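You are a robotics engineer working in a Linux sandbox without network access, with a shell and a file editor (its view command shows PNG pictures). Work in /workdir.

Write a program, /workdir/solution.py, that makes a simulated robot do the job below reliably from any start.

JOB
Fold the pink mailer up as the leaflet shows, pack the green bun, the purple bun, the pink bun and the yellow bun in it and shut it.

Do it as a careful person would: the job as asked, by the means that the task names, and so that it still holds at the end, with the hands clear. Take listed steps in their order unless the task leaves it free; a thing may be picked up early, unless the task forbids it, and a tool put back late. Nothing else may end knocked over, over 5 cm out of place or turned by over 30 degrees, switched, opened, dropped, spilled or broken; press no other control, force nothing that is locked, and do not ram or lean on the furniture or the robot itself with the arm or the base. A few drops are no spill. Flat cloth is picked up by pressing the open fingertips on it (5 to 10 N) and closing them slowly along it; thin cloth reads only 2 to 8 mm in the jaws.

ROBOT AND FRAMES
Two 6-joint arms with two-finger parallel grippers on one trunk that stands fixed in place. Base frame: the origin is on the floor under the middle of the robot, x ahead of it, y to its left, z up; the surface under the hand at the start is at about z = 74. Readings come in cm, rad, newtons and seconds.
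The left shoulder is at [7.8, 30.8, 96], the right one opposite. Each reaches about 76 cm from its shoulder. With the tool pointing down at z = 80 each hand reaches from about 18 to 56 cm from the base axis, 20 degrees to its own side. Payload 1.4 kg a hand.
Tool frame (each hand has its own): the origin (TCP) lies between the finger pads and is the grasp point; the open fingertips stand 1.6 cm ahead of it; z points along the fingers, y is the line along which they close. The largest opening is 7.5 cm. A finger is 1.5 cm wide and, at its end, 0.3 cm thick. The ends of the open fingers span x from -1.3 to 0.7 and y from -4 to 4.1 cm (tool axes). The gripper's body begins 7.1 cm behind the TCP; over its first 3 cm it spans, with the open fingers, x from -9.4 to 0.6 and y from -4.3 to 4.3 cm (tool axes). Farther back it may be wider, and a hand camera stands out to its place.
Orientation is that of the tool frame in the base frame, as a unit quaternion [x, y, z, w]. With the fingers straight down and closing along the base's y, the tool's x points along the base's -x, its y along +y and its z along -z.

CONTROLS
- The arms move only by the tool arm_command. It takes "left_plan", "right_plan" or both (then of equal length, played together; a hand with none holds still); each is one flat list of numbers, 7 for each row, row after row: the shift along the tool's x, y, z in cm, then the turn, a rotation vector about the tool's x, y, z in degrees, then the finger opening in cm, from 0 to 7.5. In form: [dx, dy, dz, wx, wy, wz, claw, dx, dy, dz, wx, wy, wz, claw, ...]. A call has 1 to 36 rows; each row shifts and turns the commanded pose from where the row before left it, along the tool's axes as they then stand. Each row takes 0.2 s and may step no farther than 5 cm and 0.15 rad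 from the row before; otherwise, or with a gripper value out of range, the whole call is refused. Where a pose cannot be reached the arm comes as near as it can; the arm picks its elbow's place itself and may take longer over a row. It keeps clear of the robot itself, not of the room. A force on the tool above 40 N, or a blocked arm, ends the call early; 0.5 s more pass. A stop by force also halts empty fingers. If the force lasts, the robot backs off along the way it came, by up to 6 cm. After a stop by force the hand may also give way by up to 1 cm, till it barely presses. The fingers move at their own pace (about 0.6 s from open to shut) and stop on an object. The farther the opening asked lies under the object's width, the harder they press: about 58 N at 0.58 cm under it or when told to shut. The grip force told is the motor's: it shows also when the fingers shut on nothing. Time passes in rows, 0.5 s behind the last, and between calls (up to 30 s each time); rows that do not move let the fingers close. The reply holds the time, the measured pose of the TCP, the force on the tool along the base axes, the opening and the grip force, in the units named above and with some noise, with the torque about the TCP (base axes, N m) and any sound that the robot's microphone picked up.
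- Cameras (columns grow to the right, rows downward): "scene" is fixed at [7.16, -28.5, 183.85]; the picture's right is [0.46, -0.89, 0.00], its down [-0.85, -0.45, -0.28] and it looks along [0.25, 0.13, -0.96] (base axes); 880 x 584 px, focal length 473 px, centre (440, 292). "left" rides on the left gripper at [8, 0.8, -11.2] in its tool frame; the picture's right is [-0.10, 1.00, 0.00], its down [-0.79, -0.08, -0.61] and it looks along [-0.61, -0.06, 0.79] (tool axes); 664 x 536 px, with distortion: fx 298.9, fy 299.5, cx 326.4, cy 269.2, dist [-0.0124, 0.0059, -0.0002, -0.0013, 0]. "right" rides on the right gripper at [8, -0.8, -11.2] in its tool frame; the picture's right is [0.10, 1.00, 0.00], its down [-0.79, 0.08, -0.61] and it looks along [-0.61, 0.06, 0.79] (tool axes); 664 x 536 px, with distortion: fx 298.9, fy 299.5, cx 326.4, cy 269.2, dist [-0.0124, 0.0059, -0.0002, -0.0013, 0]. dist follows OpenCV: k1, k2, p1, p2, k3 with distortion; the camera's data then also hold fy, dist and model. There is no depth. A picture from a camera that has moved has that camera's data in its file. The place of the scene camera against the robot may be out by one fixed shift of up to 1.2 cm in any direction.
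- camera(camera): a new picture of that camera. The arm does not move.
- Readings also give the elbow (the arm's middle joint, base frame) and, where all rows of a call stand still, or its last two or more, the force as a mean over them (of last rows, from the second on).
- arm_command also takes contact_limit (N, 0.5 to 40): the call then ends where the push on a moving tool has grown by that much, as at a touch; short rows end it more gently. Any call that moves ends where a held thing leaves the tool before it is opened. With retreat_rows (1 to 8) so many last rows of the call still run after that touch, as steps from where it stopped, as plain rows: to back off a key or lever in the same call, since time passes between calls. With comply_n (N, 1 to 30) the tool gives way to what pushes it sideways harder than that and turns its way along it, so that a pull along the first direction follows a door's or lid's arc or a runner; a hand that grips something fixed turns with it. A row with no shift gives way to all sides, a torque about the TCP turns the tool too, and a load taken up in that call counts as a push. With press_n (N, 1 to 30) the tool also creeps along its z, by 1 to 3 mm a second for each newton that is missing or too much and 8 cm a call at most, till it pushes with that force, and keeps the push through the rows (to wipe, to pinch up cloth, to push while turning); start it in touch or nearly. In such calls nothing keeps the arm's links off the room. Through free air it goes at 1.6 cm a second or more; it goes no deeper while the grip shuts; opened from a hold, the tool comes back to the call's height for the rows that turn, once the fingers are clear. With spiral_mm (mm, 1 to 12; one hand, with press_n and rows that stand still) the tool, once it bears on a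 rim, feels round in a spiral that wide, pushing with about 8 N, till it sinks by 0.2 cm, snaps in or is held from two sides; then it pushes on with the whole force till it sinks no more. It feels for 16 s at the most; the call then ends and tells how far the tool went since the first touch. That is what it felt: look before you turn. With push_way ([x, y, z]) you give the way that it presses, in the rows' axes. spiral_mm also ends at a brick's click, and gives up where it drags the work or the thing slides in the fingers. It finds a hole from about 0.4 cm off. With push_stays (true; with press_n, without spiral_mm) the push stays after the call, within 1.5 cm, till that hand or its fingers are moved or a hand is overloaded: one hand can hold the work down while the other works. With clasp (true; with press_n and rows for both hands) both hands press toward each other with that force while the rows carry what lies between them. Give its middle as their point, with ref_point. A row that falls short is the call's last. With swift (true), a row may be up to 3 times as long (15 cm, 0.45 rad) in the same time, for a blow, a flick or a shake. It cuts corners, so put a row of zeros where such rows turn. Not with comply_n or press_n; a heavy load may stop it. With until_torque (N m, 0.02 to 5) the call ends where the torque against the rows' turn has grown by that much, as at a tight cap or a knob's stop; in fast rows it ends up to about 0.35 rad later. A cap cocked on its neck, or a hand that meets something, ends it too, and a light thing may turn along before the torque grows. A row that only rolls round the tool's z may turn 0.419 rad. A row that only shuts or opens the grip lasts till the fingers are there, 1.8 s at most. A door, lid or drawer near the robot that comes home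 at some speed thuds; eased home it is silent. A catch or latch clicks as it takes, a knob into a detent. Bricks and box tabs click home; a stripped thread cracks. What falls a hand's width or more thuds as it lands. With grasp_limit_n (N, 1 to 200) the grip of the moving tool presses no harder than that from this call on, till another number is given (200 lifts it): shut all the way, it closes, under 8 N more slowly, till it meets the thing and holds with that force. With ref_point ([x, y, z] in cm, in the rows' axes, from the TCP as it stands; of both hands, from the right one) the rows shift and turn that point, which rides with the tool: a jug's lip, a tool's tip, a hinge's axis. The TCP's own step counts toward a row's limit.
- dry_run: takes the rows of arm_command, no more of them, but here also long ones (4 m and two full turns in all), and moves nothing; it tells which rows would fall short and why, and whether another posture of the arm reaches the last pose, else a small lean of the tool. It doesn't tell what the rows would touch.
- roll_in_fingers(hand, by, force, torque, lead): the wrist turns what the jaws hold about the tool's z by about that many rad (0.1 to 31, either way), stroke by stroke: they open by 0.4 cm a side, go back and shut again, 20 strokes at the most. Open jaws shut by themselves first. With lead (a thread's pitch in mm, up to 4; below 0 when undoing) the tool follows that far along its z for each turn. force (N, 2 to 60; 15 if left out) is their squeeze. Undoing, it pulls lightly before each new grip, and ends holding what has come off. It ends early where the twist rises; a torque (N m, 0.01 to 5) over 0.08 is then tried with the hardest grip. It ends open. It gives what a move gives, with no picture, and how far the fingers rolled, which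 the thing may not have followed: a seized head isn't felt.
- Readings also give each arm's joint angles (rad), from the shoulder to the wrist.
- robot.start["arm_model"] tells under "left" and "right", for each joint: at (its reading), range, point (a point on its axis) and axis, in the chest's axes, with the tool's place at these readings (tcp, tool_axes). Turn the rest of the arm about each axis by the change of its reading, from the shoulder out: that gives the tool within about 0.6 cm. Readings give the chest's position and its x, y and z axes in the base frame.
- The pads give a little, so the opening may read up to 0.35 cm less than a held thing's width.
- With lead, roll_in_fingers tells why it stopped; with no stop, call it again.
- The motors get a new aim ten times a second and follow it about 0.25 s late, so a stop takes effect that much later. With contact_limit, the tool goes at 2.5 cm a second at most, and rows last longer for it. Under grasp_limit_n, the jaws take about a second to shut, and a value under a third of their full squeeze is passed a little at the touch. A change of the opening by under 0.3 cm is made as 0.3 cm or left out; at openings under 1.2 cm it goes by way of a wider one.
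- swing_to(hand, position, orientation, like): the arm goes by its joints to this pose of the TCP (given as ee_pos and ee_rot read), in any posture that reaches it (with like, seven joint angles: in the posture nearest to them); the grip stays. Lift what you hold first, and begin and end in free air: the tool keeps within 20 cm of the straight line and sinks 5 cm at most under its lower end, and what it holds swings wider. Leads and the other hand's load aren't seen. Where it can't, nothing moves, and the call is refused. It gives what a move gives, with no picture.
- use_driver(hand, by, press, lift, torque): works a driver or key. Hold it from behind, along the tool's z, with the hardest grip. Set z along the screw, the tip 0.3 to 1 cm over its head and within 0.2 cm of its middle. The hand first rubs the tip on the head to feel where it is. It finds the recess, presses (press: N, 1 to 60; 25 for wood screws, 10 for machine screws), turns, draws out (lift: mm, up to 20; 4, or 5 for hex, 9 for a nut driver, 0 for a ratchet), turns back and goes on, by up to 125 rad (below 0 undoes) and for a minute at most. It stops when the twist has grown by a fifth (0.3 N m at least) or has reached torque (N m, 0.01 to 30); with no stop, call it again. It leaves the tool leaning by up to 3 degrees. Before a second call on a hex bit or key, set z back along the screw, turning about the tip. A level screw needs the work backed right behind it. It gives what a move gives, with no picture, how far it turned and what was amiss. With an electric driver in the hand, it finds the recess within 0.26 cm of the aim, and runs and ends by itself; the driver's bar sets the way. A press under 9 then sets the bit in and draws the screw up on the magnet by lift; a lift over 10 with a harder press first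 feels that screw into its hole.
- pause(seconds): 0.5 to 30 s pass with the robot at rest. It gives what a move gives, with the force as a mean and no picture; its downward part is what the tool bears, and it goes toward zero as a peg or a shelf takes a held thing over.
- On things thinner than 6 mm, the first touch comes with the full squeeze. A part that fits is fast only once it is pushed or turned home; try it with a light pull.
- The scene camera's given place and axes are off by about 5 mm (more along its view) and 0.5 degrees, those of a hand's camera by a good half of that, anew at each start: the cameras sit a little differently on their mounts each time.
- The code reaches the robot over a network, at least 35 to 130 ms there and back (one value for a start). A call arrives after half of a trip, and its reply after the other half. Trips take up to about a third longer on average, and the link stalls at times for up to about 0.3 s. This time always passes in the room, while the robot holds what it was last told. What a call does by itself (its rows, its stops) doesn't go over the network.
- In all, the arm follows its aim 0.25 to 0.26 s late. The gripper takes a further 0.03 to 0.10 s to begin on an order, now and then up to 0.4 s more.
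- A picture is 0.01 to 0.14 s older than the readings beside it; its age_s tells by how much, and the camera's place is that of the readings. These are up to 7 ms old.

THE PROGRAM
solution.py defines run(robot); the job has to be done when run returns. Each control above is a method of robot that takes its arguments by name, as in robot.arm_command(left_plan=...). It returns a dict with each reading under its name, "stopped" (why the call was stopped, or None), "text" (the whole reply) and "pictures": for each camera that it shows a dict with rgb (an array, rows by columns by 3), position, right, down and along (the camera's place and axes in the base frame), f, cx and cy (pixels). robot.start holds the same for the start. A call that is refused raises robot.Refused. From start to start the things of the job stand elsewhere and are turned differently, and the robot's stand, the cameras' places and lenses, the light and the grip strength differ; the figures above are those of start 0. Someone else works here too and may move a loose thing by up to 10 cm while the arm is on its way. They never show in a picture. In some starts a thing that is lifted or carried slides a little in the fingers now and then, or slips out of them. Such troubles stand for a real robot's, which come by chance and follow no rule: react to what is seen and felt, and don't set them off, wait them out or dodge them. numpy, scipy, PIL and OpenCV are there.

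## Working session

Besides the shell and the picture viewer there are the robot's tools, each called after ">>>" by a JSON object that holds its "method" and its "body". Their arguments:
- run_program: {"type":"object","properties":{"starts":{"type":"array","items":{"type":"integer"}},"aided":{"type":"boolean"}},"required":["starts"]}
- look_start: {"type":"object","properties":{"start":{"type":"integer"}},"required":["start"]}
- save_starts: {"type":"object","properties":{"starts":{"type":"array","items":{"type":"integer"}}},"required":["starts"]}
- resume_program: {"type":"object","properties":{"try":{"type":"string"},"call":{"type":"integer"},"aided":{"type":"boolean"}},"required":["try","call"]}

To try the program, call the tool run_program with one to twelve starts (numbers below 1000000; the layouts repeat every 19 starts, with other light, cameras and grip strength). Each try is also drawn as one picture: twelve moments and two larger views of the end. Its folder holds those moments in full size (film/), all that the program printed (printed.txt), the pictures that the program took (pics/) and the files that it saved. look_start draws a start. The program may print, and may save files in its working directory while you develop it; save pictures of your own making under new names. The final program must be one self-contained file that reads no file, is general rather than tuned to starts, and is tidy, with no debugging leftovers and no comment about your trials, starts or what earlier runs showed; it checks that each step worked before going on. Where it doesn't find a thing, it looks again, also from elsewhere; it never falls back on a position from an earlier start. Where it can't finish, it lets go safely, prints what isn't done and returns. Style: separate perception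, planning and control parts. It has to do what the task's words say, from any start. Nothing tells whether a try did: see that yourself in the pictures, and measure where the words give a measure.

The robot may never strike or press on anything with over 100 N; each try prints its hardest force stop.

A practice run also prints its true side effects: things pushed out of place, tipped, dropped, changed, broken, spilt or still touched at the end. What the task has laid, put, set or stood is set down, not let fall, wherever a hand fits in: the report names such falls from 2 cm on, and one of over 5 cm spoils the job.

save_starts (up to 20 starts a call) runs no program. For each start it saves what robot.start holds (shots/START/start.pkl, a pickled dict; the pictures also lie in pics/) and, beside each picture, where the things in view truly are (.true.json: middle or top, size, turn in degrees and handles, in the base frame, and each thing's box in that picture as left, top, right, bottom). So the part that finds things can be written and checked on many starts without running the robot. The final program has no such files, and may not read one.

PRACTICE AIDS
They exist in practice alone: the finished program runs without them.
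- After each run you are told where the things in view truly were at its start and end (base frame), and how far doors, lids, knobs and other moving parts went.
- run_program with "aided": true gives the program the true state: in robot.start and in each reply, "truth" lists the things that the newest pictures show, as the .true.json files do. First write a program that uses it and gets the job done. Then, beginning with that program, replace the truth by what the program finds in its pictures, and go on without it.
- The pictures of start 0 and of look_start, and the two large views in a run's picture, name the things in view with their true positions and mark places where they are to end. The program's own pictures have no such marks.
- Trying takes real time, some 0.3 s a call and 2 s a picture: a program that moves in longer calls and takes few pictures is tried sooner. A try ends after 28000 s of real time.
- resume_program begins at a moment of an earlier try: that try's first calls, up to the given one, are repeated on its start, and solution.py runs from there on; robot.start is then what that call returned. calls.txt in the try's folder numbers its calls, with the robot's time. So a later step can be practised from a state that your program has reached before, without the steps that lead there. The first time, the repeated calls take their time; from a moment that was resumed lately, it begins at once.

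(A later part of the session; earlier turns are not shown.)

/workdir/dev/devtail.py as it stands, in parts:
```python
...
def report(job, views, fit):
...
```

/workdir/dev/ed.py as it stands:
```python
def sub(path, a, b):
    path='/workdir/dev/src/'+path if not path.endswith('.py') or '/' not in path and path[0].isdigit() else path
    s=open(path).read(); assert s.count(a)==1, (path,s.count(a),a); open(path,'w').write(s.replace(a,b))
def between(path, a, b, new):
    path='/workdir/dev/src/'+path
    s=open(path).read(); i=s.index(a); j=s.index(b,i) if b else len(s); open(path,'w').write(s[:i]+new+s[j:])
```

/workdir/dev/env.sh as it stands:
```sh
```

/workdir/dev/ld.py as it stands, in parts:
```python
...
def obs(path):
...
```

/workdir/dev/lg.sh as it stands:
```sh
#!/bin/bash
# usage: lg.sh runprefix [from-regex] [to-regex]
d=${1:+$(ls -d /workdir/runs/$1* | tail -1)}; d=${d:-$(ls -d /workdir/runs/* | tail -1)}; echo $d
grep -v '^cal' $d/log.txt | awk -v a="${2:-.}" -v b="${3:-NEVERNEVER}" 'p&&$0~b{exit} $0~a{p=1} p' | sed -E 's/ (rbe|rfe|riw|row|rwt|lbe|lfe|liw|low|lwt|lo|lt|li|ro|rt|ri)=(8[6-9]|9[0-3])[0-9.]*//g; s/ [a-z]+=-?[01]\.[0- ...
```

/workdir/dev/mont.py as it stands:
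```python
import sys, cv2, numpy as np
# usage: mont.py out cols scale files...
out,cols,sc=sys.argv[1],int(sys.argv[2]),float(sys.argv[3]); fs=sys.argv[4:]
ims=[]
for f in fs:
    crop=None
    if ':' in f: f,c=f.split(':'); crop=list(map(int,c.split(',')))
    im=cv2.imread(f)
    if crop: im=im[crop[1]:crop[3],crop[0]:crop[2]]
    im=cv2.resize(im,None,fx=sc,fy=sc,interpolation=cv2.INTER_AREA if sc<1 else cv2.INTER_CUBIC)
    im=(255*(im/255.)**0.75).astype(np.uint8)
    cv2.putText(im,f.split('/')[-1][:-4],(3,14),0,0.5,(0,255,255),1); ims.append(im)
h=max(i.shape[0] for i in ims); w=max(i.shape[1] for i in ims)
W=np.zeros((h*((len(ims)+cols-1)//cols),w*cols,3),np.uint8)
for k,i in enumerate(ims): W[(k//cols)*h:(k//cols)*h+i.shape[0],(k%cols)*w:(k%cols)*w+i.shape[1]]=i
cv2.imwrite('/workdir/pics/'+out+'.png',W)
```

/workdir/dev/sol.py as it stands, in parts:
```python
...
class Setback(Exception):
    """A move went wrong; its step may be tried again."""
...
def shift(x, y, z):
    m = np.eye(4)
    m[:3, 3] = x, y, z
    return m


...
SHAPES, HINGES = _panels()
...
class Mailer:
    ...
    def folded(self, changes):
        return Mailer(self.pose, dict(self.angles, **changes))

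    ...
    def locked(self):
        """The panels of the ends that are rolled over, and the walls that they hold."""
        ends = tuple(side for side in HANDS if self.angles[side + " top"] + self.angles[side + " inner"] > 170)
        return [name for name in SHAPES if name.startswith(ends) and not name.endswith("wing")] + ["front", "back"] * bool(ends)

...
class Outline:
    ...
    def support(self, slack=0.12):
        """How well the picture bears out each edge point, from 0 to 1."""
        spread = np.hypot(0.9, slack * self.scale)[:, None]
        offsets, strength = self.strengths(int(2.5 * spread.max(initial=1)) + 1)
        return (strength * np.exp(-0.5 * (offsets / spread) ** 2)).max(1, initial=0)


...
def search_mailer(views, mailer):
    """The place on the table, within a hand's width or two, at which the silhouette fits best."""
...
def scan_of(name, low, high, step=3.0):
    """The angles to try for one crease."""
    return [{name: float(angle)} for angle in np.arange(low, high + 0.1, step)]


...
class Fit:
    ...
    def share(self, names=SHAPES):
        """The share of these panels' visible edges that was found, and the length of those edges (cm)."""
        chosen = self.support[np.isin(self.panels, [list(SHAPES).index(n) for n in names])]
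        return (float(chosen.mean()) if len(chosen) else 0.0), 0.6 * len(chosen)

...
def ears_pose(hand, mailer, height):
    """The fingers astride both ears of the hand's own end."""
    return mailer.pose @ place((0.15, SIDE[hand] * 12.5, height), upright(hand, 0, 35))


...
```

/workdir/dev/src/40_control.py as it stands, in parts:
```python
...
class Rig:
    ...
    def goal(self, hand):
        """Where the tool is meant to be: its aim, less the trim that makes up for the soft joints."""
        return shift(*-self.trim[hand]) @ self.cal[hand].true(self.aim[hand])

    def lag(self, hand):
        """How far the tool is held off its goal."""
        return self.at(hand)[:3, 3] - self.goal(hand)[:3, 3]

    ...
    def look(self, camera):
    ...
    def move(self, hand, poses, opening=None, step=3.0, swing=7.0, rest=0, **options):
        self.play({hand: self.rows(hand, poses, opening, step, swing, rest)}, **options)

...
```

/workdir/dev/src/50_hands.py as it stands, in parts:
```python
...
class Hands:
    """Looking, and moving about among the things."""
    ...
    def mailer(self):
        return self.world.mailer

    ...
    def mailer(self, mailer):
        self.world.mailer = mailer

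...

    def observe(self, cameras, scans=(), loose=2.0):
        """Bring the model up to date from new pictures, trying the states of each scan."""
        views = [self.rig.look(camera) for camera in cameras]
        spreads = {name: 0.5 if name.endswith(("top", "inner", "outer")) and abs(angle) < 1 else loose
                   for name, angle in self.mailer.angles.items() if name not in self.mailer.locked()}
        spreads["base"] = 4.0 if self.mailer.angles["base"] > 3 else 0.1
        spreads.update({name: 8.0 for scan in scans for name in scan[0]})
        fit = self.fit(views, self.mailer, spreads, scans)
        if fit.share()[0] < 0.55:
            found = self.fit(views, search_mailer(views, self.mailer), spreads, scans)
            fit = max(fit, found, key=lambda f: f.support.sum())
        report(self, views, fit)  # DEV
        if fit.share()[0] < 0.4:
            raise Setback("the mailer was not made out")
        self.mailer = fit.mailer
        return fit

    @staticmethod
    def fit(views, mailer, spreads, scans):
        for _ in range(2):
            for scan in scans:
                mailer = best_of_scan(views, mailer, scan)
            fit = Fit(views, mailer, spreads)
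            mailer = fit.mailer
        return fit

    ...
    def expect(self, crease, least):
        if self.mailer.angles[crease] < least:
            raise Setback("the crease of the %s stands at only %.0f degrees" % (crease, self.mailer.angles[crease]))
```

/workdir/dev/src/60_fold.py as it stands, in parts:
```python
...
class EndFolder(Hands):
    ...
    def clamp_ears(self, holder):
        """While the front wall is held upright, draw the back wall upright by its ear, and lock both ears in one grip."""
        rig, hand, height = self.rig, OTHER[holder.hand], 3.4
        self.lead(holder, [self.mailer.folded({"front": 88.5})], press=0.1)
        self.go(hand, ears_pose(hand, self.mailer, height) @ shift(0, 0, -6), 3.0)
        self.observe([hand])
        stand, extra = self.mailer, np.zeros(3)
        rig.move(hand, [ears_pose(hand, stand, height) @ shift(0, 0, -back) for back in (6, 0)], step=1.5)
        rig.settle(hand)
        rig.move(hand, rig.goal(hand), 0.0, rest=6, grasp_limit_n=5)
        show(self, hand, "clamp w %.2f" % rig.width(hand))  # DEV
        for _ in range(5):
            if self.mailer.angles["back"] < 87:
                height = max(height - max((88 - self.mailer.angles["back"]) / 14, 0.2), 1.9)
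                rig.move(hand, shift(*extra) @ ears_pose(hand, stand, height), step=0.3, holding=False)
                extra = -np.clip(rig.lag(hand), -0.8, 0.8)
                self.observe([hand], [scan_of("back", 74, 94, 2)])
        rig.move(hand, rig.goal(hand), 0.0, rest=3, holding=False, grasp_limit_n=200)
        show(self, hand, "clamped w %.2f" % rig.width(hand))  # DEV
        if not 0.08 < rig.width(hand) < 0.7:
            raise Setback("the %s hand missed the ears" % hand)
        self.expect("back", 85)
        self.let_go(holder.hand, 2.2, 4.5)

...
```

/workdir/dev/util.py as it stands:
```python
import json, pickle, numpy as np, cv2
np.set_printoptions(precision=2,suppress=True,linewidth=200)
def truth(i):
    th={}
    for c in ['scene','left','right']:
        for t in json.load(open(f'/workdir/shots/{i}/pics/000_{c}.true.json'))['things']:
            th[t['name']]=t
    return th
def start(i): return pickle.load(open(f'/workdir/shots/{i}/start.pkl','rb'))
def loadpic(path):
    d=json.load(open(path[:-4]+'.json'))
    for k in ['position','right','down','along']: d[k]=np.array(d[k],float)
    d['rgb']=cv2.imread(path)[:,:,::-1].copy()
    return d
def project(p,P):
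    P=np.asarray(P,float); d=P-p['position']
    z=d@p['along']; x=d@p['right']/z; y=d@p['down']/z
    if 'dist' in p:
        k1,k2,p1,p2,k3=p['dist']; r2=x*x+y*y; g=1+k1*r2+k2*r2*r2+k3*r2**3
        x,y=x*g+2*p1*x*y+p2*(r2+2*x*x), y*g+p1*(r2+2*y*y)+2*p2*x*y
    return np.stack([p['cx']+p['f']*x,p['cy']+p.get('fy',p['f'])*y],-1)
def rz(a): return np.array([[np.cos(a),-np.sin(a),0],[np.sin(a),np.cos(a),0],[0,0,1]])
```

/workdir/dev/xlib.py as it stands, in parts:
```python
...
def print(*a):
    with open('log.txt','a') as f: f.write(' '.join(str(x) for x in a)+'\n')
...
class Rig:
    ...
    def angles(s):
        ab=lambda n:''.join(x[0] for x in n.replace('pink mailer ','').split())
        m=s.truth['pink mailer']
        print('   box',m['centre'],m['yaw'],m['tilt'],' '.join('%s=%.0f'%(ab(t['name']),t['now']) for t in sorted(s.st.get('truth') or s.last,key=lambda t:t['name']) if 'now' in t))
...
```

```bash
cd /workdir/dev; . ./env.sh; W=190 ./lg.sh 076_start16 | sed -n '/checkpoint pack_yellow/,/checkpoint fold_right_wing/p' | head -9; W=190 ./lg.sh 076_start18 | sed -n '/## lock the right end 0/,/checkpoint lock_right/p' | cut -c1-190 | grep -v "^stand"
```

```text
== checkpoint pack_yellow_bun call 452 t 793.40 (31.6 0.8 -3) liw=85.8
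## fold the right wing 0
t796 #454 see l 31.79 0.64 -3.6 moved [-0.04  0.28  0.32] share 0.36/55 f=89 b=89 lw=3 | (31.6 0.8 -3) bw=89.5 fw=89.0 liw=85.8
XX Setback('the mailer was not made out') fold_wing:2518 steady:1987 take:1940 observe:1901
## fold the right wing 1
t798 #457 see sr 32.00 0.20 -3.7 moved [ 0.2  -0.14  0.22] share 0.56/421 f=89 b=89 | (31.6 0.8 -3) bw=89.5 fw=89.0 liw=85.8
t803 #462 see lrs 31.96 0.21 -3.7 moved [-0.04  0.01  0.02] share 0.60/711 f=89 b=89 | (31.6 0.8 -3) liw=85.8
t807 #464 see l 31.86 0.24 -3.3 moved [-0.1   0.02  0.43] share 0.60/60 f=89 b=89 | (31.6 0.8 -3) bw=89.5 fw=89.0 liw=85.8
t811 #466 pinch 0.23 l p -5.0 5.5 5.1 e 0.19 -0.01 -0.02 F -1 0 0 | (31.7 0.8 -3) bw=89.6 fw=89.5 liw=85.9
## lock the right end 0
t401 #260 led w 0.22 r p -5.3 -9.2 5.1 e 0.04 0.09 0.09 F -0 -0 1 | (38.8 0.7 -4) bw=69.5 fw=87.1 row=39.2
t403 #261 led w 0.22 r p -5.1 -9.2 5.2 e 0.21 0.05 0.05 F -1 -1 1 | (38.9 0.8 8) bw=69.5 fw=86.5 row=39.2
t404 #262 led w 0.22 r p -5.3 -9.2 5.0 e 0.02 0.10 0.29 F -1 -0 8 | (38.9 0.9 8) bw=69.5 fw=87.0 row=39.2
t408 #264 see l 39.36 0.47 7.7 moved [-0.07  0.24 -0.12] share 0.60/194 f=86 b=69 lo=40 ro=38 | (38.9 0.9 8) fw=87.0 row=39.2
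t412 #266 pinch 0.21 l p 9.5 15.5 11.4 e -0.02 0.09 -0.17 F -0 -0 0 | (38.9 0.9 8) fw=87.0 row=39.2
t414 #267 led w 0.21 l p 4.0 15.5 12.2 e -0.01 0.08 -0.09 F 2 -1 0 | (38.9 0.9 8 tilt1) fw=88.0 llw=4.7 low=39.6 row=39.2
t418 #269 led w 0.21 l p 6.1 15.4 12.3 e 0.06 0.05 -0.06 F -1 0 -1 | (39.0 0.9 8 tilt1) fw=88.0 llw=2.1 low=39.6 row=39.2
t423 #272 see l 39.32 0.74 7.7 moved [-0.    0.27 -0.  ] share 0.64/267 f=91 b=79 lo=40 ro=39 | (39.0 0.9 8) bw=80.0 fw=87.0 row=39.1
t424 #273 led w 0.22 r p -5.3 -9.3 5.0 e 0.04 -0.03 0.02 F -1 -1 2 | (38.9 1.1 7) bw=79.3 fw=87.1 row=39.1
t426 #274 led w 0.22 r p -5.4 -9.4 5.1 e -0.11 -0.14 -0.04 F -1 -1 1 | (39.3 2.3 -3) bw=78.7 fw=87.3 row=39.0
t427 #275 led w 0.22 r p -5.3 -9.4 5.0 e 0.05 -0.07 0.28 F -0 1 10 | (39.3 2.3 -3) bw=78.7 fw=87.3 row=39.0
t428 #276 led w 0.22 r p -5.2 -9.4 5.0 e 0.11 -0.12 0.11 F -1 -2 5 | (39.3 2.3 -3) bw=78.7 fw=87.3 row=39.0
t430 #278 see l 39.89 1.91 -2.4 moved [ 0.14 -0.04  0.19] share 0.62/151 f=88 b=78 lo=39 ro=39 | (39.3 2.3 -3) fw=87.4 low=39.4 row=39.0
t438 #283 clamp w 0.27 l p 0.2 12.5 3.4 e 0.04 0.00 0.03 F 0 -0 -0 | (39.3 2.3 -3) fw=87.4 low=37.0 row=39.0
t440 #285 see l 39.91 1.78 -3.4 moved [ 0.03 -0.13 -1.03] share 0.64/76 f=90 b=95 lo=35 ro=39 | (39.5 2.3 -3) fw=87.1 low=37.0 row=39.0
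t441 #286 clamped w 0.20 l p -0.0 12.6 3.1 e 0.10 0.01 0.34 F -3 -0 7 | (39.5 2.3 -3) fw=87.1 low=37.0 row=39.0
== checkpoint held_right call 287 t 443.50 (39.5 2.3 -3) low=37.0 row=39.0
t448 #289 see r 40.10 1.85 -2.9 moved [0.19 0.09 0.53] share 0.72/99 f=89 b=85 l=-4 lo=35 lt=3 ro=39 | (39.5 2.3 -3) bw=81.9 fw=87.2 low=37.0 row=39.0
t460 #292 rolled w 2.63 r p -1.2 -11.5 3.4 e 0.31 0.21 0.53 F -1 1 2 | (39.6 2.5 -3) low=37.0 riw=81.0 rwt=80.3
t463 #293 squeezed w 0.86 r p -1.4 -12.5 3.6 e 0.11 0.03 0.10 F 1 1 -2 | (39.5 2.3 -4) low=37.0 riw=110.6 rwt=69.5
t467 #294 drag top w 0.87 g 33 r p -1.5 -12.5 4.3 e -0.01 0.00 0.09 F 0 1 -0 | (39.4 2.3 -4) low=37.0 riw=110.6 rwt=69.4
t468 #295 drag 0.6 w 0.86 g 33 r p -1.5 -12.5 4.1 e -0.01 -0.00 0.45 F -0 -1 5 | (39.5 2.3 -4) low=37.0 riw=110.2 rwt=69.9
t469 #296 drag 0.9 w 0.86 g 33 r p -1.5 -12.6 4.0 e -0.00 -0.06 0.65 F -3 -2 14 | (39.4 2.3 -4) low=37.0 riw=110.1 rwt=69.9
t470 #297 drag 1.1 w 0.86 g 33 r p -1.5 -12.6 3.9 e -0.02 -0.07 0.82 F -6 -2 22 | (39.4 2.3 -4) low=37.0 riw=110.0 rwt=70.1
t471 #298 drag 1.4 w 0.87 g 33 r p -1.5 -12.6 3.8 e -0.03 -0.11 0.96 F -8 -2 28 | (39.4 2.3 -4) low=37.0 riw=109.6 rwt=70.6
t472 #299 drag 1.6 w 0.87 g 33 r p -1.6 -12.7 3.5 e -0.11 -0.22 0.91 F -11 -3 29 | (39.4 2.3 -4) low=37.0 riw=109.0 rwt=71.1
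t475 #300 drag top w 0.86 g 33 r p -1.6 -12.5 4.3 e -0.05 -0.01 0.11 F 0 1 0 | (39.6 2.3 -3) low=37.0 riw=111.2 rwt=68.8
t477 #301 drag 0.6 w 0.86 g 32 r p -1.6 -12.6 4.1 e -0.08 -0.12 0.47 F -1 -1 10 | (39.6 2.3 -3) low=37.0 riw=111.1 rwt=68.9
t478 #302 drag 0.9 w 0.86 g 33 r p -1.6 -12.6 4.0 e -0.08 -0.13 0.71 F -4 -1 16 | (39.6 2.3 -3) low=37.0 riw=111.1 rwt=68.9
t479 #303 drag 1.1 w 0.86 g 32 r p -1.6 -12.6 3.9 e -0.10 -0.13 0.87 F -8 -2 26 | (39.6 2.3 -3) low=37.0 riw=111.0 rwt=69.1
t480 #304 drag 1.4 w 0.86 g 33 r p -1.6 -12.7 3.7 e -0.12 -0.21 0.90 F -9 -2 28 | (39.6 2.3 -3) low=37.0 riw=110.6 rwt=69.4
t481 #305 drag 1.6 w 0.87 g 32 r p -1.7 -12.8 3.5 e -0.19 -0.27 0.95 F -11 -2 30 | (39.6 2.3 -3) low=37.0 riw=109.9 rwt=70.2
t484 #306 drag top w 0.91 g 8 r p -1.6 -12.7 4.3 e -0.04 -0.21 0.05 F 0 1 -0 | (39.8 2.1 -3) low=37.0 riw=110.6 rwt=69.4
t485 #307 drag 0.6 w 0.91 g 8 r p -1.6 -12.7 4.0 e -0.11 -0.18 0.37 F -1 -0 3 | (39.8 2.1 -3) low=37.0 riw=110.3 rwt=69.7
t486 #308 drag 0.9 w 0.91 g 9 r p -1.6 -12.7 3.9 e -0.09 -0.22 0.55 F -3 -1 10 | (39.8 2.1 -3) low=37.0 riw=110.2 rwt=69.9
t487 #309 drag 1.1 w 0.92 g 8 r p -1.5 -12.7 3.6 e -0.01 -0.18 0.53 F -3 -2 10 | (39.8 2.2 -2) low=37.0 riw=109.4 rwt=70.7
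t488 #310 drag 1.4 w 0.92 g 8 r p -1.4 -12.7 3.4 e 0.07 -0.20 0.57 F -4 -1 9 | (39.8 2.2 -2) low=37.0 riw=108.9 rwt=71.2
t489 #311 drag 1.6 w 0.92 g 8 r p -1.4 -12.7 3.1 e 0.13 -0.17 0.56 F -3 -1 9 | (39.8 2.2 -2) low=37.0 riw=108.2 rwt=72.0
t490 #312 drag 1.9 w 0.92 g 8 r p -1.3 -12.7 2.9 e 0.18 -0.16 0.59 F -2 -1 10 | (39.8 2.2 -2) low=37.0 riw=107.5 rwt=72.6
t491 #313 drag 2.1 w 0.92 g 8 r p -1.3 -12.7 2.7 e 0.24 -0.16 0.64 F -2 -0 10 | (39.8 2.2 -2) low=37.0 riw=107.2 rwt=73.0
t492 #314 drag 2.4 w 0.92 g 9 r p -1.2 -12.7 2.4 e 0.27 -0.15 0.63 F -2 -2 12 | (39.8 2.2 -2) low=37.0 riw=106.6 rwt=73.5
t495 #315 drag top w 0.87 g 34 r p -1.5 -12.7 4.3 e 0.01 -0.20 0.08 F -0 0 -0 | (39.8 2.2 -3) low=37.0 riw=107.4 rwt=72.8
t497 #316 drag 0.6 w 0.87 g 33 r p -1.6 -12.7 4.1 e -0.07 -0.19 0.49 F -2 -2 12 | (39.8 2.2 -2) low=37.0 riw=107.3 rwt=72.8
t498 #317 drag 0.9 w 0.87 g 34 r p -1.6 -12.7 4.0 e -0.04 -0.23 0.71 F -4 -2 20 | (39.8 2.2 -2) low=37.0 riw=107.2 rwt=73.0
t499 #318 drag 1.1 w 0.87 g 33 r p -1.6 -12.8 4.0 e -0.04 -0.24 0.91 F -7 -3 24 | (39.8 2.2 -2) low=37.0 riw=107.1 rwt=73.1
t500 #319 drag 1.4 w 0.87 g 34 r p -1.6 -12.8 3.7 e -0.11 -0.34 0.90 F -9 -1 30 | (39.8 2.2 -2) low=37.0 riw=106.8 rwt=73.3
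XX Setback('the tab of the right end did not click') lock_end:2325
## lock the right end 1
t503 #322 see s 39.91 1.97 -2.3 moved [-0.2   0.11  0.61] share 0.70/184 f=88 b=83 lbe=94 lo=36 | (39.8 2.2 -2) low=37.0 riw=105.8 rwt=73.3
t512 #327 see lrs 40.12 1.81 -2.3 moved [ 0.21 -0.15  0.03] share 0.63/789 f=89 b=81 lo=37 ro=85 rt=94 | (39.8 2.2 -2) low=37.0 riw=105.8 rwt=73.3
t517 #329 see r 39.95 1.83 -2.1 moved [-0.17  0.02  0.18] share 0.41/82 f=89 b=81 lo=37 ro=85 rt=94 | (39.8 2.2 -2) bw=81.6 fw=87.1 riw=105.8 rwt=73.3
t520 #331 pinch 0.23 r p -5.1 -9.4 5.2 e 0.14 -0.15 0.18 F 0 -0 2 | (39.7 2.2 -2) bw=81.6 fw=88.7 riw=105.8 rwt=73.3
t522 #332 led w 0.23 r p -5.1 -9.6 5.2 e 0.11 -0.26 0.10 F 0 -0 0 | (39.6 2.3 -3) bw=81.6 fw=88.8 riw=105.8 rwt=73.3
t523 #333 led w 0.23 r p -5.1 -9.5 5.1 e 0.13 -0.20 0.39 F 0 1 12 | (39.6 2.3 -3) bw=81.6 fw=88.8 riw=105.8 rwt=73.3
t524 #334 led w 0.23 r p -5.2 -9.5 5.2 e 0.12 -0.15 0.24 F 1 -1 8 | (39.6 2.3 -3) bw=81.6 fw=88.0 riw=105.8 rwt=73.3
t529 #336 see l 40.16 1.86 -3.0 moved [ 0.23 -0.06 -0.25] share 0.64/144 f=88 b=81 lo=36 rw=-3 ro=85 rt=94 | (39.6 2.3 -3) low=37.0 riw=105.8 rwt=73.3
t535 #339 clamp w 0.28 l p 0.3 12.4 3.4 e 0.12 -0.06 -0.01 F 0 0 0 | (39.6 2.3 -3) low=37.0 riw=105.8 rwt=73.3
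t536 #341 see l 40.10 1.61 -3.4 moved [-0.04 -0.24 -0.41] share 0.66/81 f=88 b=96 lo=35 lt=3 rw=-3 ro=85 rt=94 | (39.7 2.3 -3) low=37.0 riw=105.8 rwt=73.3
t538 #342 clamped w 0.21 l p 0.2 12.7 3.0 e 0.11 -0.08 0.11 F -4 1 7 | (39.7 2.3 -3) low=37.0 riw=105.8 rwt=73.3
== checkpoint held_right call 343 t 539.90 (39.7 2.3 -3) low=37.0 riw=105.8 rwt=73.3
t546 #345 see r 40.38 2.08 -4.6 moved [ 0.25  0.48 -1.23] share 0.50/159 f=88 b=96 l=-15 lo=35 lt=3 rw=-3 ro=85 rt=94 | (39.8 2.2 -3) low=37.0 riw=105.8 rwt=73.3
t550 #348 rolled w 2.63 r p -1.6 -12.0 3.1 e -0.08 -0.20 0.18 F 0 0 0 | (39.8 2.2 -4) low=37.0 riw=106.1 rwt=73.0
t553 #349 squeezed w 0.86 r p -1.6 -12.7 3.1 e -0.11 -0.20 -0.10 F 0 1 -0 | (39.7 2.3 -4) low=37.0 riw=107.9 rwt=72.3
t556 #350 drag top w 0.91 g 10 r p -1.6 -12.7 4.3 e -0.05 -0.20 0.06 F 0 0 0 | (39.7 2.3 -4) low=36.9 riw=107.9 rwt=72.2
t558 #351 drag 0.6 w 0.92 g 10 r p -1.6 -12.8 4.1 e -0.08 -0.25 0.43 F -2 -2 10 | (39.7 2.3 -4) low=36.9 riw=107.8 rwt=72.3
t559 #352 drag 0.9 w 0.92 g 10 r p -1.5 -12.7 3.8 e 0.02 -0.24 0.46 F -3 -1 12 | (39.7 2.3 -4) low=36.9 riw=107.4 rwt=72.7
t560 #353 drag 1.1 w 0.92 g 10 r p -1.4 -12.8 3.6 e 0.11 -0.27 0.48 F -4 -1 12 | (39.7 2.3 -4) low=36.9 riw=106.8 rwt=73.3
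t561 #354 drag 1.4 w 0.92 g 10 r p -1.4 -12.8 3.4 e 0.11 -0.26 0.55 F -3 -1 12 | (39.7 2.3 -4) low=36.9 riw=106.4 rwt=73.8
t562 #355 drag 1.6 w 0.92 g 11 r p -1.3 -12.8 3.2 e 0.18 -0.26 0.62 F -3 -1 13 | (39.7 2.3 -4) low=36.9 riw=105.9 rwt=74.3
t563 #356 drag 1.9 w 0.92 g 10 r p -1.3 -12.7 3.0 e 0.25 -0.23 0.65 F -2 -2 11 | (39.7 2.3 -4) low=36.9 riw=105.4 rwt=74.8
t563 #357 drag 2.1 w 0.92 g 10 r p -1.2 -12.7 2.7 e 0.30 -0.23 0.61 F -3 -1 13 | (39.7 2.3 -4) low=36.9 riw=105.0 rwt=75.2
t564 #358 drag 2.4 w 0.92 g 10 r p -1.1 -12.8 2.4 e 0.37 -0.26 0.62 F -3 -1 12 | (39.7 2.3 -4) low=36.9 riw=104.4 rwt=75.8
t568 #359 drag top w 0.87 g 32 r p -1.6 -12.7 4.2 e -0.04 -0.14 0.01 F 0 0 -0 | (39.7 2.3 -4) low=36.9 riw=106.1 rwt=74.1
t569 #360 drag 0.6 w 0.87 g 33 r p -1.6 -12.8 4.1 e -0.04 -0.28 0.45 F -2 -1 13 | (39.7 2.3 -4) low=36.9 riw=106.2 rwt=74.0
t570 #361 drag 0.9 w 0.87 g 32 r p -1.5 -12.8 4.0 e -0.01 -0.33 0.67 F -6 -2 21 | (39.7 2.3 -4) low=36.9 riw=106.1 rwt=74.1
t571 #362 drag 1.1 w 0.87 g 33 r p -1.5 -12.9 3.9 e -0.00 -0.36 0.80 F -9 -2 29 | (39.7 2.3 -4) low=36.9 riw=105.9 rwt=74.3
t574 #363 drag top w 0.90 g 19 r p -1.5 -12.8 4.2 e -0.03 -0.26 -0.05 F -0 -0 -0 | (39.8 2.3 -4) low=36.9 riw=106.5 rwt=73.7
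t576 #364 drag 0.6 w 0.90 g 18 r p -1.6 -12.8 4.0 e -0.06 -0.28 0.42 F -4 -1 13 | (39.8 2.3 -4) low=36.9 riw=106.5 rwt=73.7
t577 #365 drag 0.9 w 0.90 g 18 r p -1.5 -12.8 4.0 e -0.00 -0.32 0.63 F -7 -2 19 | (39.8 2.3 -4) low=36.9 riw=106.2 rwt=74.0
t578 #366 drag 1.1 w 0.91 g 20 r p -1.5 -12.8 3.8 e 0.04 -0.34 0.70 F -7 -2 21 | (39.8 2.3 -4) low=36.9 riw=103.5 rwt=76.8
t579 #367 drag 1.4 w 0.91 g 19 r p -1.4 -12.8 3.6 e 0.12 -0.33 0.75 F -6 -1 20 | (39.8 2.3 -4) low=36.9 riw=102.3 rwt=78.0
t580 #368 drag 1.6 w 0.92 g 19 r p -1.3 -12.9 3.4 e 0.19 -0.35 0.78 F -8 -1 22 | (39.8 2.3 -4) low=36.9 riw=101.3 rwt=79.1
  !! call 369 ['heard: click']
t581 #369 drag 1.9 w 0.91 g 20 r p -1.3 -12.8 3.1 e 0.22 -0.33 0.78 F -6 -2 21 | (39.8 2.3 -4) low=36.9 riw=100.8 rwt=79.6
t587 #374 pressed r p -0.2 -12.3 8.2 e 0.01 0.00 0.50 F -3 -0 13 | (39.9 2.3 -4) low=36.9 riw=85.9
t594 #380 see rs 40.34 1.90 -3.8 moved [-0.03 -0.19  0.8 ] share 0.61/501 f=89 b=89 l=-3 t=3 lo=36 | (39.9 2.3 -4) low=36.9
== checkpoint lock_right_end call 380 t 594.60 (39.9 2.3 -4) low=36.9
```

```bash
cd /workdir/dev; . ./env.sh; for r in 073_start0 074_start3 075_start0 076_start7 076_start9 076_start12 076_start16 076_start17 076_start18; do echo $r; W=190 ./lg.sh $r | sed -n '/ clamp w/,/ rolled w/p' | grep -E "see|clamped" | head -6 | sed -E 's/moved \[[^]]*\]//' | cut -c1-150; done; R=/workdir/runs; python3 mont.py m 2 1.0 $R/076_start18/fit_285_left.jpg $R/076_start18/fit_289_right.jpg
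```

```text
073_start0
074_start3
075_start0
076_start7
t473 #296 see l 38.93 1.68 -2.9  share 0.71/87 f=90 b=97 lbe=94 lo=38 li=3 rbe=94 ro=40 | (40.1 0.9 -3) fw=87.5 low=39.6 row=39.6
t475 #297 clamped w 0.21 l p 0.1 12.8 2.9 e 0.20 0.07 0.22 F -4 1 7 | (40.1 0.8 -3) fw=87.5 low=39.6 row=39.6
t483 #300 see r 39.36 1.84 -3.6  share 0.68/109 f=90 b=86 l=-3 lbe=94 lo=38 li=3 rw=-3 ro=40 | (40.1 0.8 -3) bw=83.5 fw=87.5 low=39.6 row=39.6
076_start9
t466 #296 see l 38.64 1.99 -4.0  share 0.68/88 f=91 b=84 lo=34 ro=39 | (40.7 1.7 -3) fw=87.6 low=35.0 row=39.4
t467 #298 see l 38.70 2.04 -3.6  share 0.69/90 f=92 b=91 lo=34 ro=39 | (40.7 1.7 -3) fw=87.7 low=35.0 row=39.4
t469 #299 clamped w 0.23 l p 0.0 12.5 2.4 e 0.32 -0.40 0.12 F -2 0 7 | (40.7 1.7 -3) fw=87.7 low=35.0 row=39.4
t477 #302 see r 39.05 2.09 -3.3  share 0.69/108 f=92 b=89 lo=34 ro=40 | (40.7 1.7 -3) bw=88.7 fw=87.7 low=35.0 row=39.4
076_start12
t500 #319 see l 39.09 1.69 -3.1  share 0.63/82 f=90 b=95 lo=38 lt=4 ro=39 | (39.7 2.0 -3) fw=87.3 low=40.1 row=39.6
t502 #320 clamped w 0.22 l p 0.1 12.8 2.8 e 0.16 0.05 0.13 F -3 1 5 | (39.7 2.0 -3) fw=87.3 low=40.1 row=39.6
t509 #323 see r 39.40 1.89 -3.6  share 0.68/103 f=90 b=87 l=-3 lo=38 lt=4 ro=41 | (39.7 2.0 -3) bw=84.6 fw=87.4 low=40.1 row=39.6
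076_start16
t517 #322 see l 40.06 2.16 -3.8  share 0.74/71 f=91 b=83 lo=38 ro=41 | (39.8 2.8 -3) fw=87.6 low=37.9 row=40.4
t519 #324 see l 39.99 2.12 -3.9  share 0.68/67 f=92 b=86 lo=38 ro=41 | (39.9 2.7 -3) fw=87.8 low=37.9 row=40.4
t521 #326 see l 39.93 2.12 -3.9  share 0.73/74 f=93 b=88 lo=37 ro=41 | (39.8 2.7 -3) fw=88.0 low=37.9 row=40.4
t522 #327 clamped w 0.22 l p -0.1 12.4 2.2 e 0.82 -0.33 0.63 F -3 1 7 | (39.8 2.7 -3) fw=87.9 low=37.9 row=40.4
t530 #330 see r 40.03 1.99 -3.3  share 0.72/103 f=93 b=90 lo=37 ro=41 | (39.9 2.7 -3) bw=90.1 fw=88.0 low=37.9 row=40.4
076_start17
t511 #309 see l 38.97 1.84 -2.9  share 0.73/85 f=90 b=92 lo=37 ro=40 | (39.9 3.1 -3) fw=87.3 low=38.8 row=39.9
t513 #310 clamped w 0.20 l p 0.1 12.6 2.7 e 0.13 -0.12 0.02 F -1 -0 3 | (39.9 3.1 -3) fw=87.3 low=38.8 row=39.9
t519 #313 see r 39.17 1.80 -3.0  share 0.72/101 f=91 b=87 lo=37 ro=41 | (39.9 3.1 -3) bw=86.2 fw=87.3 low=38.8 row=39.9
076_start18
t440 #285 see l 39.91 1.78 -3.4  share 0.64/76 f=90 b=95 lo=35 ro=39 | (39.5 2.3 -3) fw=87.1 low=37.0 row=39.0
t441 #286 clamped w 0.20 l p -0.0 12.6 3.1 e 0.10 0.01 0.34 F -3 -0 7 | (39.5 2.3 -3) fw=87.1 low=37.0 row=39.0
t448 #289 see r 40.10 1.85 -2.9  share 0.72/99 f=89 b=85 l=-4 lo=35 lt=3 ro=39 | (39.5 2.3 -3) bw=81.9 fw=87.2 low=37.0 row=39.0
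t536 #341 see l 40.10 1.61 -3.4  share 0.66/81 f=88 b=96 lo=35 lt=3 rw=-3 ro=85 rt=94 | (39.7 2.3 -3) low=37.0 riw=105.8 rwt=73.3
t538 #342 clamped w 0.21 l p 0.2 12.7 3.0 e 0.11 -0.08 0.11 F -4 1 7 | (39.7 2.3 -3) low=37.0 riw=105.8 rwt=73.3
t546 #345 see r 40.38 2.08 -4.6  share 0.50/159 f=88 b=96 l=-15 lo=35 lt=3 rw=-3 ro=85 rt=94 | (39.8 2.2 -3) low=37.0 riw=105.8 rwt=73.3
```

View /workdir/pics/m.png

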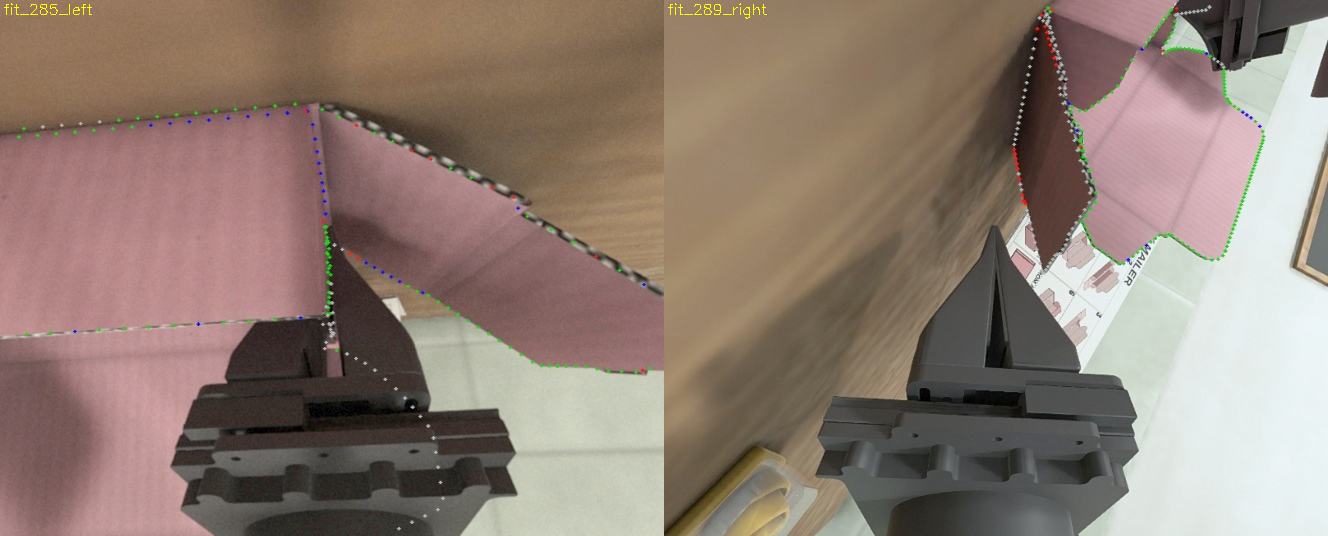

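```bash
cd /workdir/dev; . ./env.sh; cat > e1.py <<'E'
from ed import *
between('50_hands.py','    def observe(self','    @staticmethod','''    def observe(self, cameras, scans=()):
        """Bring the model up to date from new pictures, trying the states of each scan. In doubt, look again and search."""
        views = [self.rig.look(camera) for camera in cameras]
        flat = [name for name, angle in self.mailer.angles.items() if abs(angle) < 4 and not name.endswith(("ear", "front", "back"))]
        spreads = {name: 0.5 if name in flat else 2.0 for name in SHAPES if name not in self.mailer.locked()}
        spreads["base"] = 0.1 if "base" in flat else 4.0
        spreads.update({name: 8.0 for scan in scans for name in scan[0]})
        expected = self.mailer.folded(dict.fromkeys(flat, 0.0))
        fit = self.fit(views, expected, spreads, scans)
        if fit.share()[0] < 0.48 and "scene" not in cameras:
            views.append(self.rig.look("scene"))
            fit = self.fit(views, expected, spreads, scans)
        if fit.share()[0] < 0.55:
            fit = max(fit, self.fit(views, search_mailer(views, expected), spreads, scans), key=lambda f: f.support.sum())
        report(self, views, fit)  # DEV
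        if fit.share()[0] < 0.4:
            raise Setback("the mailer was not made out")
        self.mailer = fit.mailer
        return fit

''')
between('60_fold.py','        for _ in range(5):\n            if self.mailer.angles["back"] < 87','        rig.move(hand, rig.goal(hand), 0.0, rest=3, holding=False, grasp_limit_n=200)','''        while height > 1.9 and (height > 2.6 or self.mailer.angles["back"] < 87.5):
            height = max(height - np.clip((89 - self.mailer.angles["back"]) / 14, 0.2, 0.8), 1.9)
            rig.move(hand, shift(*extra) @ ears_pose(hand, stand, height), step=0.3, holding=False)
            extra = -np.clip(rig.lag(hand), -0.8, 0.8)
            self.observe([holder.hand, "scene"], [scan_of("back", 74, 94, 2)])
''')
sub('60_fold.py','self.expect("back", 85)','self.expect("back", 83)')
E
python3 e1.py; grep -n "loose" src/*; ./build.sh x_full.py; cat > t1.py <<'E'
from ld import *
import glob
# refit some stored observations with the new rules
for p in ['076_start18/obs_289.pkl','076_start7/obs_300.pkl','076_start9/obs_302.pkl','076_start12/obs_323.pkl','076_start17/obs_313.pkl','076_start9/obs_524.pkl','076_start9/obs_653.pkl']:
    prior,m,views,tr=obs('/workdir/runs/'+p)
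    flat=[n for n,a in prior.angles.items() if abs(a)<4 and not n.endswith(("ear","front","back"))]
    sp={n:0.5 if n in flat else 2.0 for n in SHAPES if n not in prior.locked()}; sp['base']=0.1
    k='back' if not prior.locked() else 'right wing'; sp[k]=8
    f=Hands.fit(views,prior.folded(dict.fromkeys(flat,0.)),sp,[scan_of('back',74,94,2) if k=='back' else scan_of(k,10,109)])
    print(p,k,'%.1f true %.1f'%(f.mailer.angles[k],tr[k]),f.share())
E
python3 t1.py; cat src/40_control.py
```

```text
076_start18/obs_289.pkl back 82.2 true 81.9 (0.7485053621613432, 95.39999999999999)
076_start7/obs_300.pkl back 83.7 true 83.5 (0.6717023955368991, 108.6)
076_start9/obs_302.pkl back 89.0 true 88.7 (0.6887126684858511, 105.6)
076_start12/obs_323.pkl back 84.3 true 84.6 (0.6713621922641789, 100.8)
076_start17/obs_313.pkl back 86.2 true 86.2 (0.7119055313273959, 100.8)
076_start9/obs_524.pkl right wing 88.7 true 88.7 (0.5905380867523276, 379.8)
076_start9/obs_653.pkl right wing 95.2 true 95.1 (0.597743616825133, 405.59999999999997)
# ======================================================================== control

class Rig:
    """Both arms, driven by true poses in the base frame."""
    ROWS_PER_CALL = 36

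    def __init__(self, robot):
        self.robot = robot
        self.state = robot.start
        self.aim = {h: self.read(h) for h in HANDS}
        self.opening = {h: float(min(7.5, self.width(h))) for h in HANDS}
        self.mounts = {h: inverse(self.read(h)) @ View(h, robot.start["pictures"][h]).told for h in HANDS}
        self.cal, self.clicks = {}, 0
        self.start_afresh()

    def start_afresh(self):
        """Forget all that was learnt about the arms and the cameras."""
        self.cal.update({h: Calibration(h, self.mounts[h]) for h in HANDS})
        self.trim = {h: np.zeros(3) for h in HANDS}
        self.card_colour, self.scene_pose = {}, None

    def read(self, hand):
        pose = shift(*self.state[hand + "_ee_pos"])
        pose[:3, :3] = Rotation.from_quat(self.state[hand + "_ee_rot"]).as_matrix()
        return pose

    def at(self, hand):
        """Where the tool truly is."""
        return self.cal[hand].true(self.read(hand))

    def goal(self, hand):
        """Where the tool is meant to be: its aim, less the trim that makes up for the soft joints."""
        return shift(*-self.trim[hand]) @ self.cal[hand].true(self.aim[hand])

    def lag(self, hand):
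        """How far the tool is held off its goal."""
        return self.at(hand)[:3, 3] - self.goal(hand)[:3, 3]

    def force(self, hand):
        return np.array(self.state.get(hand + "_mean force", self.state[hand + "_ft_force"]), float)

    def width(self, hand):
        return float(self.state[hand + "_width"])

    def look(self, camera):
        view = View(camera, self.robot.camera(camera=camera)["pictures"][camera])
        if camera in HANDS:
            cal = self.cal[camera]
            view.read = view.told @ inverse(cal.nominal_mount)
            view.pose = cal.true(view.read) @ cal.mount()
        elif self.scene_pose is not None:
            view.pose = self.scene_pose
        if camera in self.card_colour:
            view.classify(self.card_colour[camera])
        return view

    def rows(self, hand, poses, opening=None, step=3.0, swing=7.0, rest=0):
        """Rows (pose, opening) through the given poses, at most `step` cm and `swing` degrees each."""
        opening = self.opening[hand] if opening is None else opening
        last, rows = self.goal(hand), []
        for pose in [poses] if isinstance(poses, np.ndarray) else poses:
            change = untwist(inverse(last) @ pose)
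            count = max(1, int(np.ceil(max(np.linalg.norm(change[:3]) / step, np.linalg.norm(change[3:]) / swing) - 0.01)))
            rows += [(blend(last, pose, (i + 1) / count), opening) for i in range(count)]
            last = pose
        return rows + [(last, opening)] * rest

    def route_rows(self, hand, way, opening):
        """Rows along a route: long ones in the open and short ones near things."""
        poses = [self.cal[hand].frames(q)[-1] for q, _ in way]
        costs = [0.0]
        for a, b, (_, gap) in zip(poses, poses[1:], way[1:]):
            change = untwist(inverse(a) @ b)
            pace = float(np.clip(0.35 + 0.25 * gap, 0.35, 1.0))
            costs.append(costs[-1] + 1e-6 + max(np.linalg.norm(change[:3]) / 4.4, np.linalg.norm(change[3:]) / 7.8) / pace)
        joints = np.array([q for q, _ in way])
        stops = np.linspace(0, costs[-1], int(costs[-1]) + 2)[1:]
        joints = np.stack([np.interp(stops, costs, column) for column in joints.T], 1)
        return self.rows(hand, [self.cal[hand].frames(q)[-1] for q in joints], opening, step=4.8, swing=8.4)

    def play(self, plans, holding=True, **options):
        """Play rows for one or both hands. A stop is a setback, but not that of a hand that isn't meant to hold."""
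        count = max(len(rows) for rows in plans.values())
        left = {hand: rows + rows[-1:] * (count - len(rows)) for hand, rows in plans.items()}
        while any(left.values()):
            call, aims = {}, {}
            for hand, rows in left.items():
                flat, last = [], self.aim[hand]
                for pose, self.opening[hand] in rows[:self.ROWS_PER_CALL]:
                    step = untwist(inverse(last) @ self.cal[hand].read_for(shift(*self.trim[hand]) @ pose))
                    step = np.round(step / max(1, np.linalg.norm(step[:3]) / 4.95, np.linalg.norm(step[3:]) / 8.55), 4)
                    flat += [*map(float, step), round(float(np.clip(self.opening[hand], 0, 7.5)), 3)]
                    last = last @ twist(step)
                call[hand + "_plan"], aims[hand] = flat, last
            self.state, played = self.robot.arm_command(**call, **options), self.ROWS_PER_CALL
            self.aim.update(aims)
            self.clicks += len(re.findall(r"^heard.*click", self.state["text"], re.M))
            for hand in HANDS:
                fell_short = hand + " hand out of reach" in self.state["text"]
                if fell_short or (self.state["stopped"] and hand in plans):
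                    miss, self.aim[hand] = np.linalg.norm((self.aim[hand] - self.read(hand))[:3, 3]), self.read(hand)
                    if fell_short and miss > 2.0 and not self.state["stopped"]:
                        raise FellShort("the %s hand fell short" % hand)
            if self.state["stopped"]:
                row = re.search(r"stopped in row (\d+).*left the tool", self.state["text"])
                if holding or not row:
                    raise Setback("the arm was stopped: %s" % self.state["stopped"])
                played = max(1, int(row.group(1)) - 1)
            left = {hand: rows[played:] for hand, rows in left.items()}

    def retrim(self, hand, axes=(0, 0, 1)):
        """In free air: from the next move on, aim off by as much as the tool now lags along these axes."""
        self.trim[hand] = np.clip(self.trim[hand] - self.lag(hand), -1.5, 1.5) * axes

    def settle(self, hand, within=0.15):
        """In free air: trim the aim till the tool is at its goal."""
        pose = self.goal(hand)
        for _ in range(3):
            if np.linalg.norm(self.lag(hand)) > within:
                self.retrim(hand, (1, 1, 1))
                self.move(hand, pose)

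    def move(self, hand, poses, opening=None, step=3.0, swing=7.0, rest=0, **options):
        self.play({hand: self.rows(hand, poses, opening, step, swing, rest)}, **options)

    def nudge(self, hand, by, **options):
        self.move(hand, shift(*by) @ self.goal(hand), **options)

    def blended(self, hand, rows, step=1.0, swing=5.0):
        """Short rows through the given ones (pose, opening), with the opening changing evenly on the way."""
        fine, (last, width) = [], (self.goal(hand), self.opening[hand])
        for pose, opening in rows:
            change = untwist(inverse(last) @ pose)
            count = int(max(np.linalg.norm(change[:3]) / step, np.linalg.norm(change[3:]) / swing, abs(opening - width) / step)) + 1
            fine += [(blend(last, pose, s), width + s * (opening - width)) for s in np.arange(1, count + 1) / count]
            last, width = pose, opening
        return fine

    def follow(self, hand, rows, step=1.0, swing=5.0):
        self.play({hand: self.blended(hand, rows, step, swing)}, holding=False)

    def wait(self, seconds):
        self.state = self.robot.pause(seconds=seconds)

    def touch_down(self, hand, pose):
        """Go down onto what is expected at this pose. Returns how much higher it was met."""
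        for depth in (0.5, 0.9, 1.3):
            self.move(hand, [shift(0, 0, 0.4) @ pose, shift(0, 0, -depth) @ pose][depth > 0.5:], step=1.5, rest=1)
            if self.lag(hand)[2] > 0.25:
                return self.at(hand)[2, 3] - pose[2, 3]
        raise Setback("the fingers met nothing to bear on")
```

```bash
cd /workdir/dev; . ./env.sh; timeout 500 python3 fake.py 11 15 2>&1 | tail -12 | cut -c1-200
```

```text
11 ok t 712 calls 362 cpu 60
     ## raise the front and back walls 0 stand [36  8 10] [36.  8. 10.] 0.17
15 ok t 728 calls 373 cpu 62
     ## raise the front and back walls 0 stand [36  8 10] [36.  8. 10.] 0.17
```

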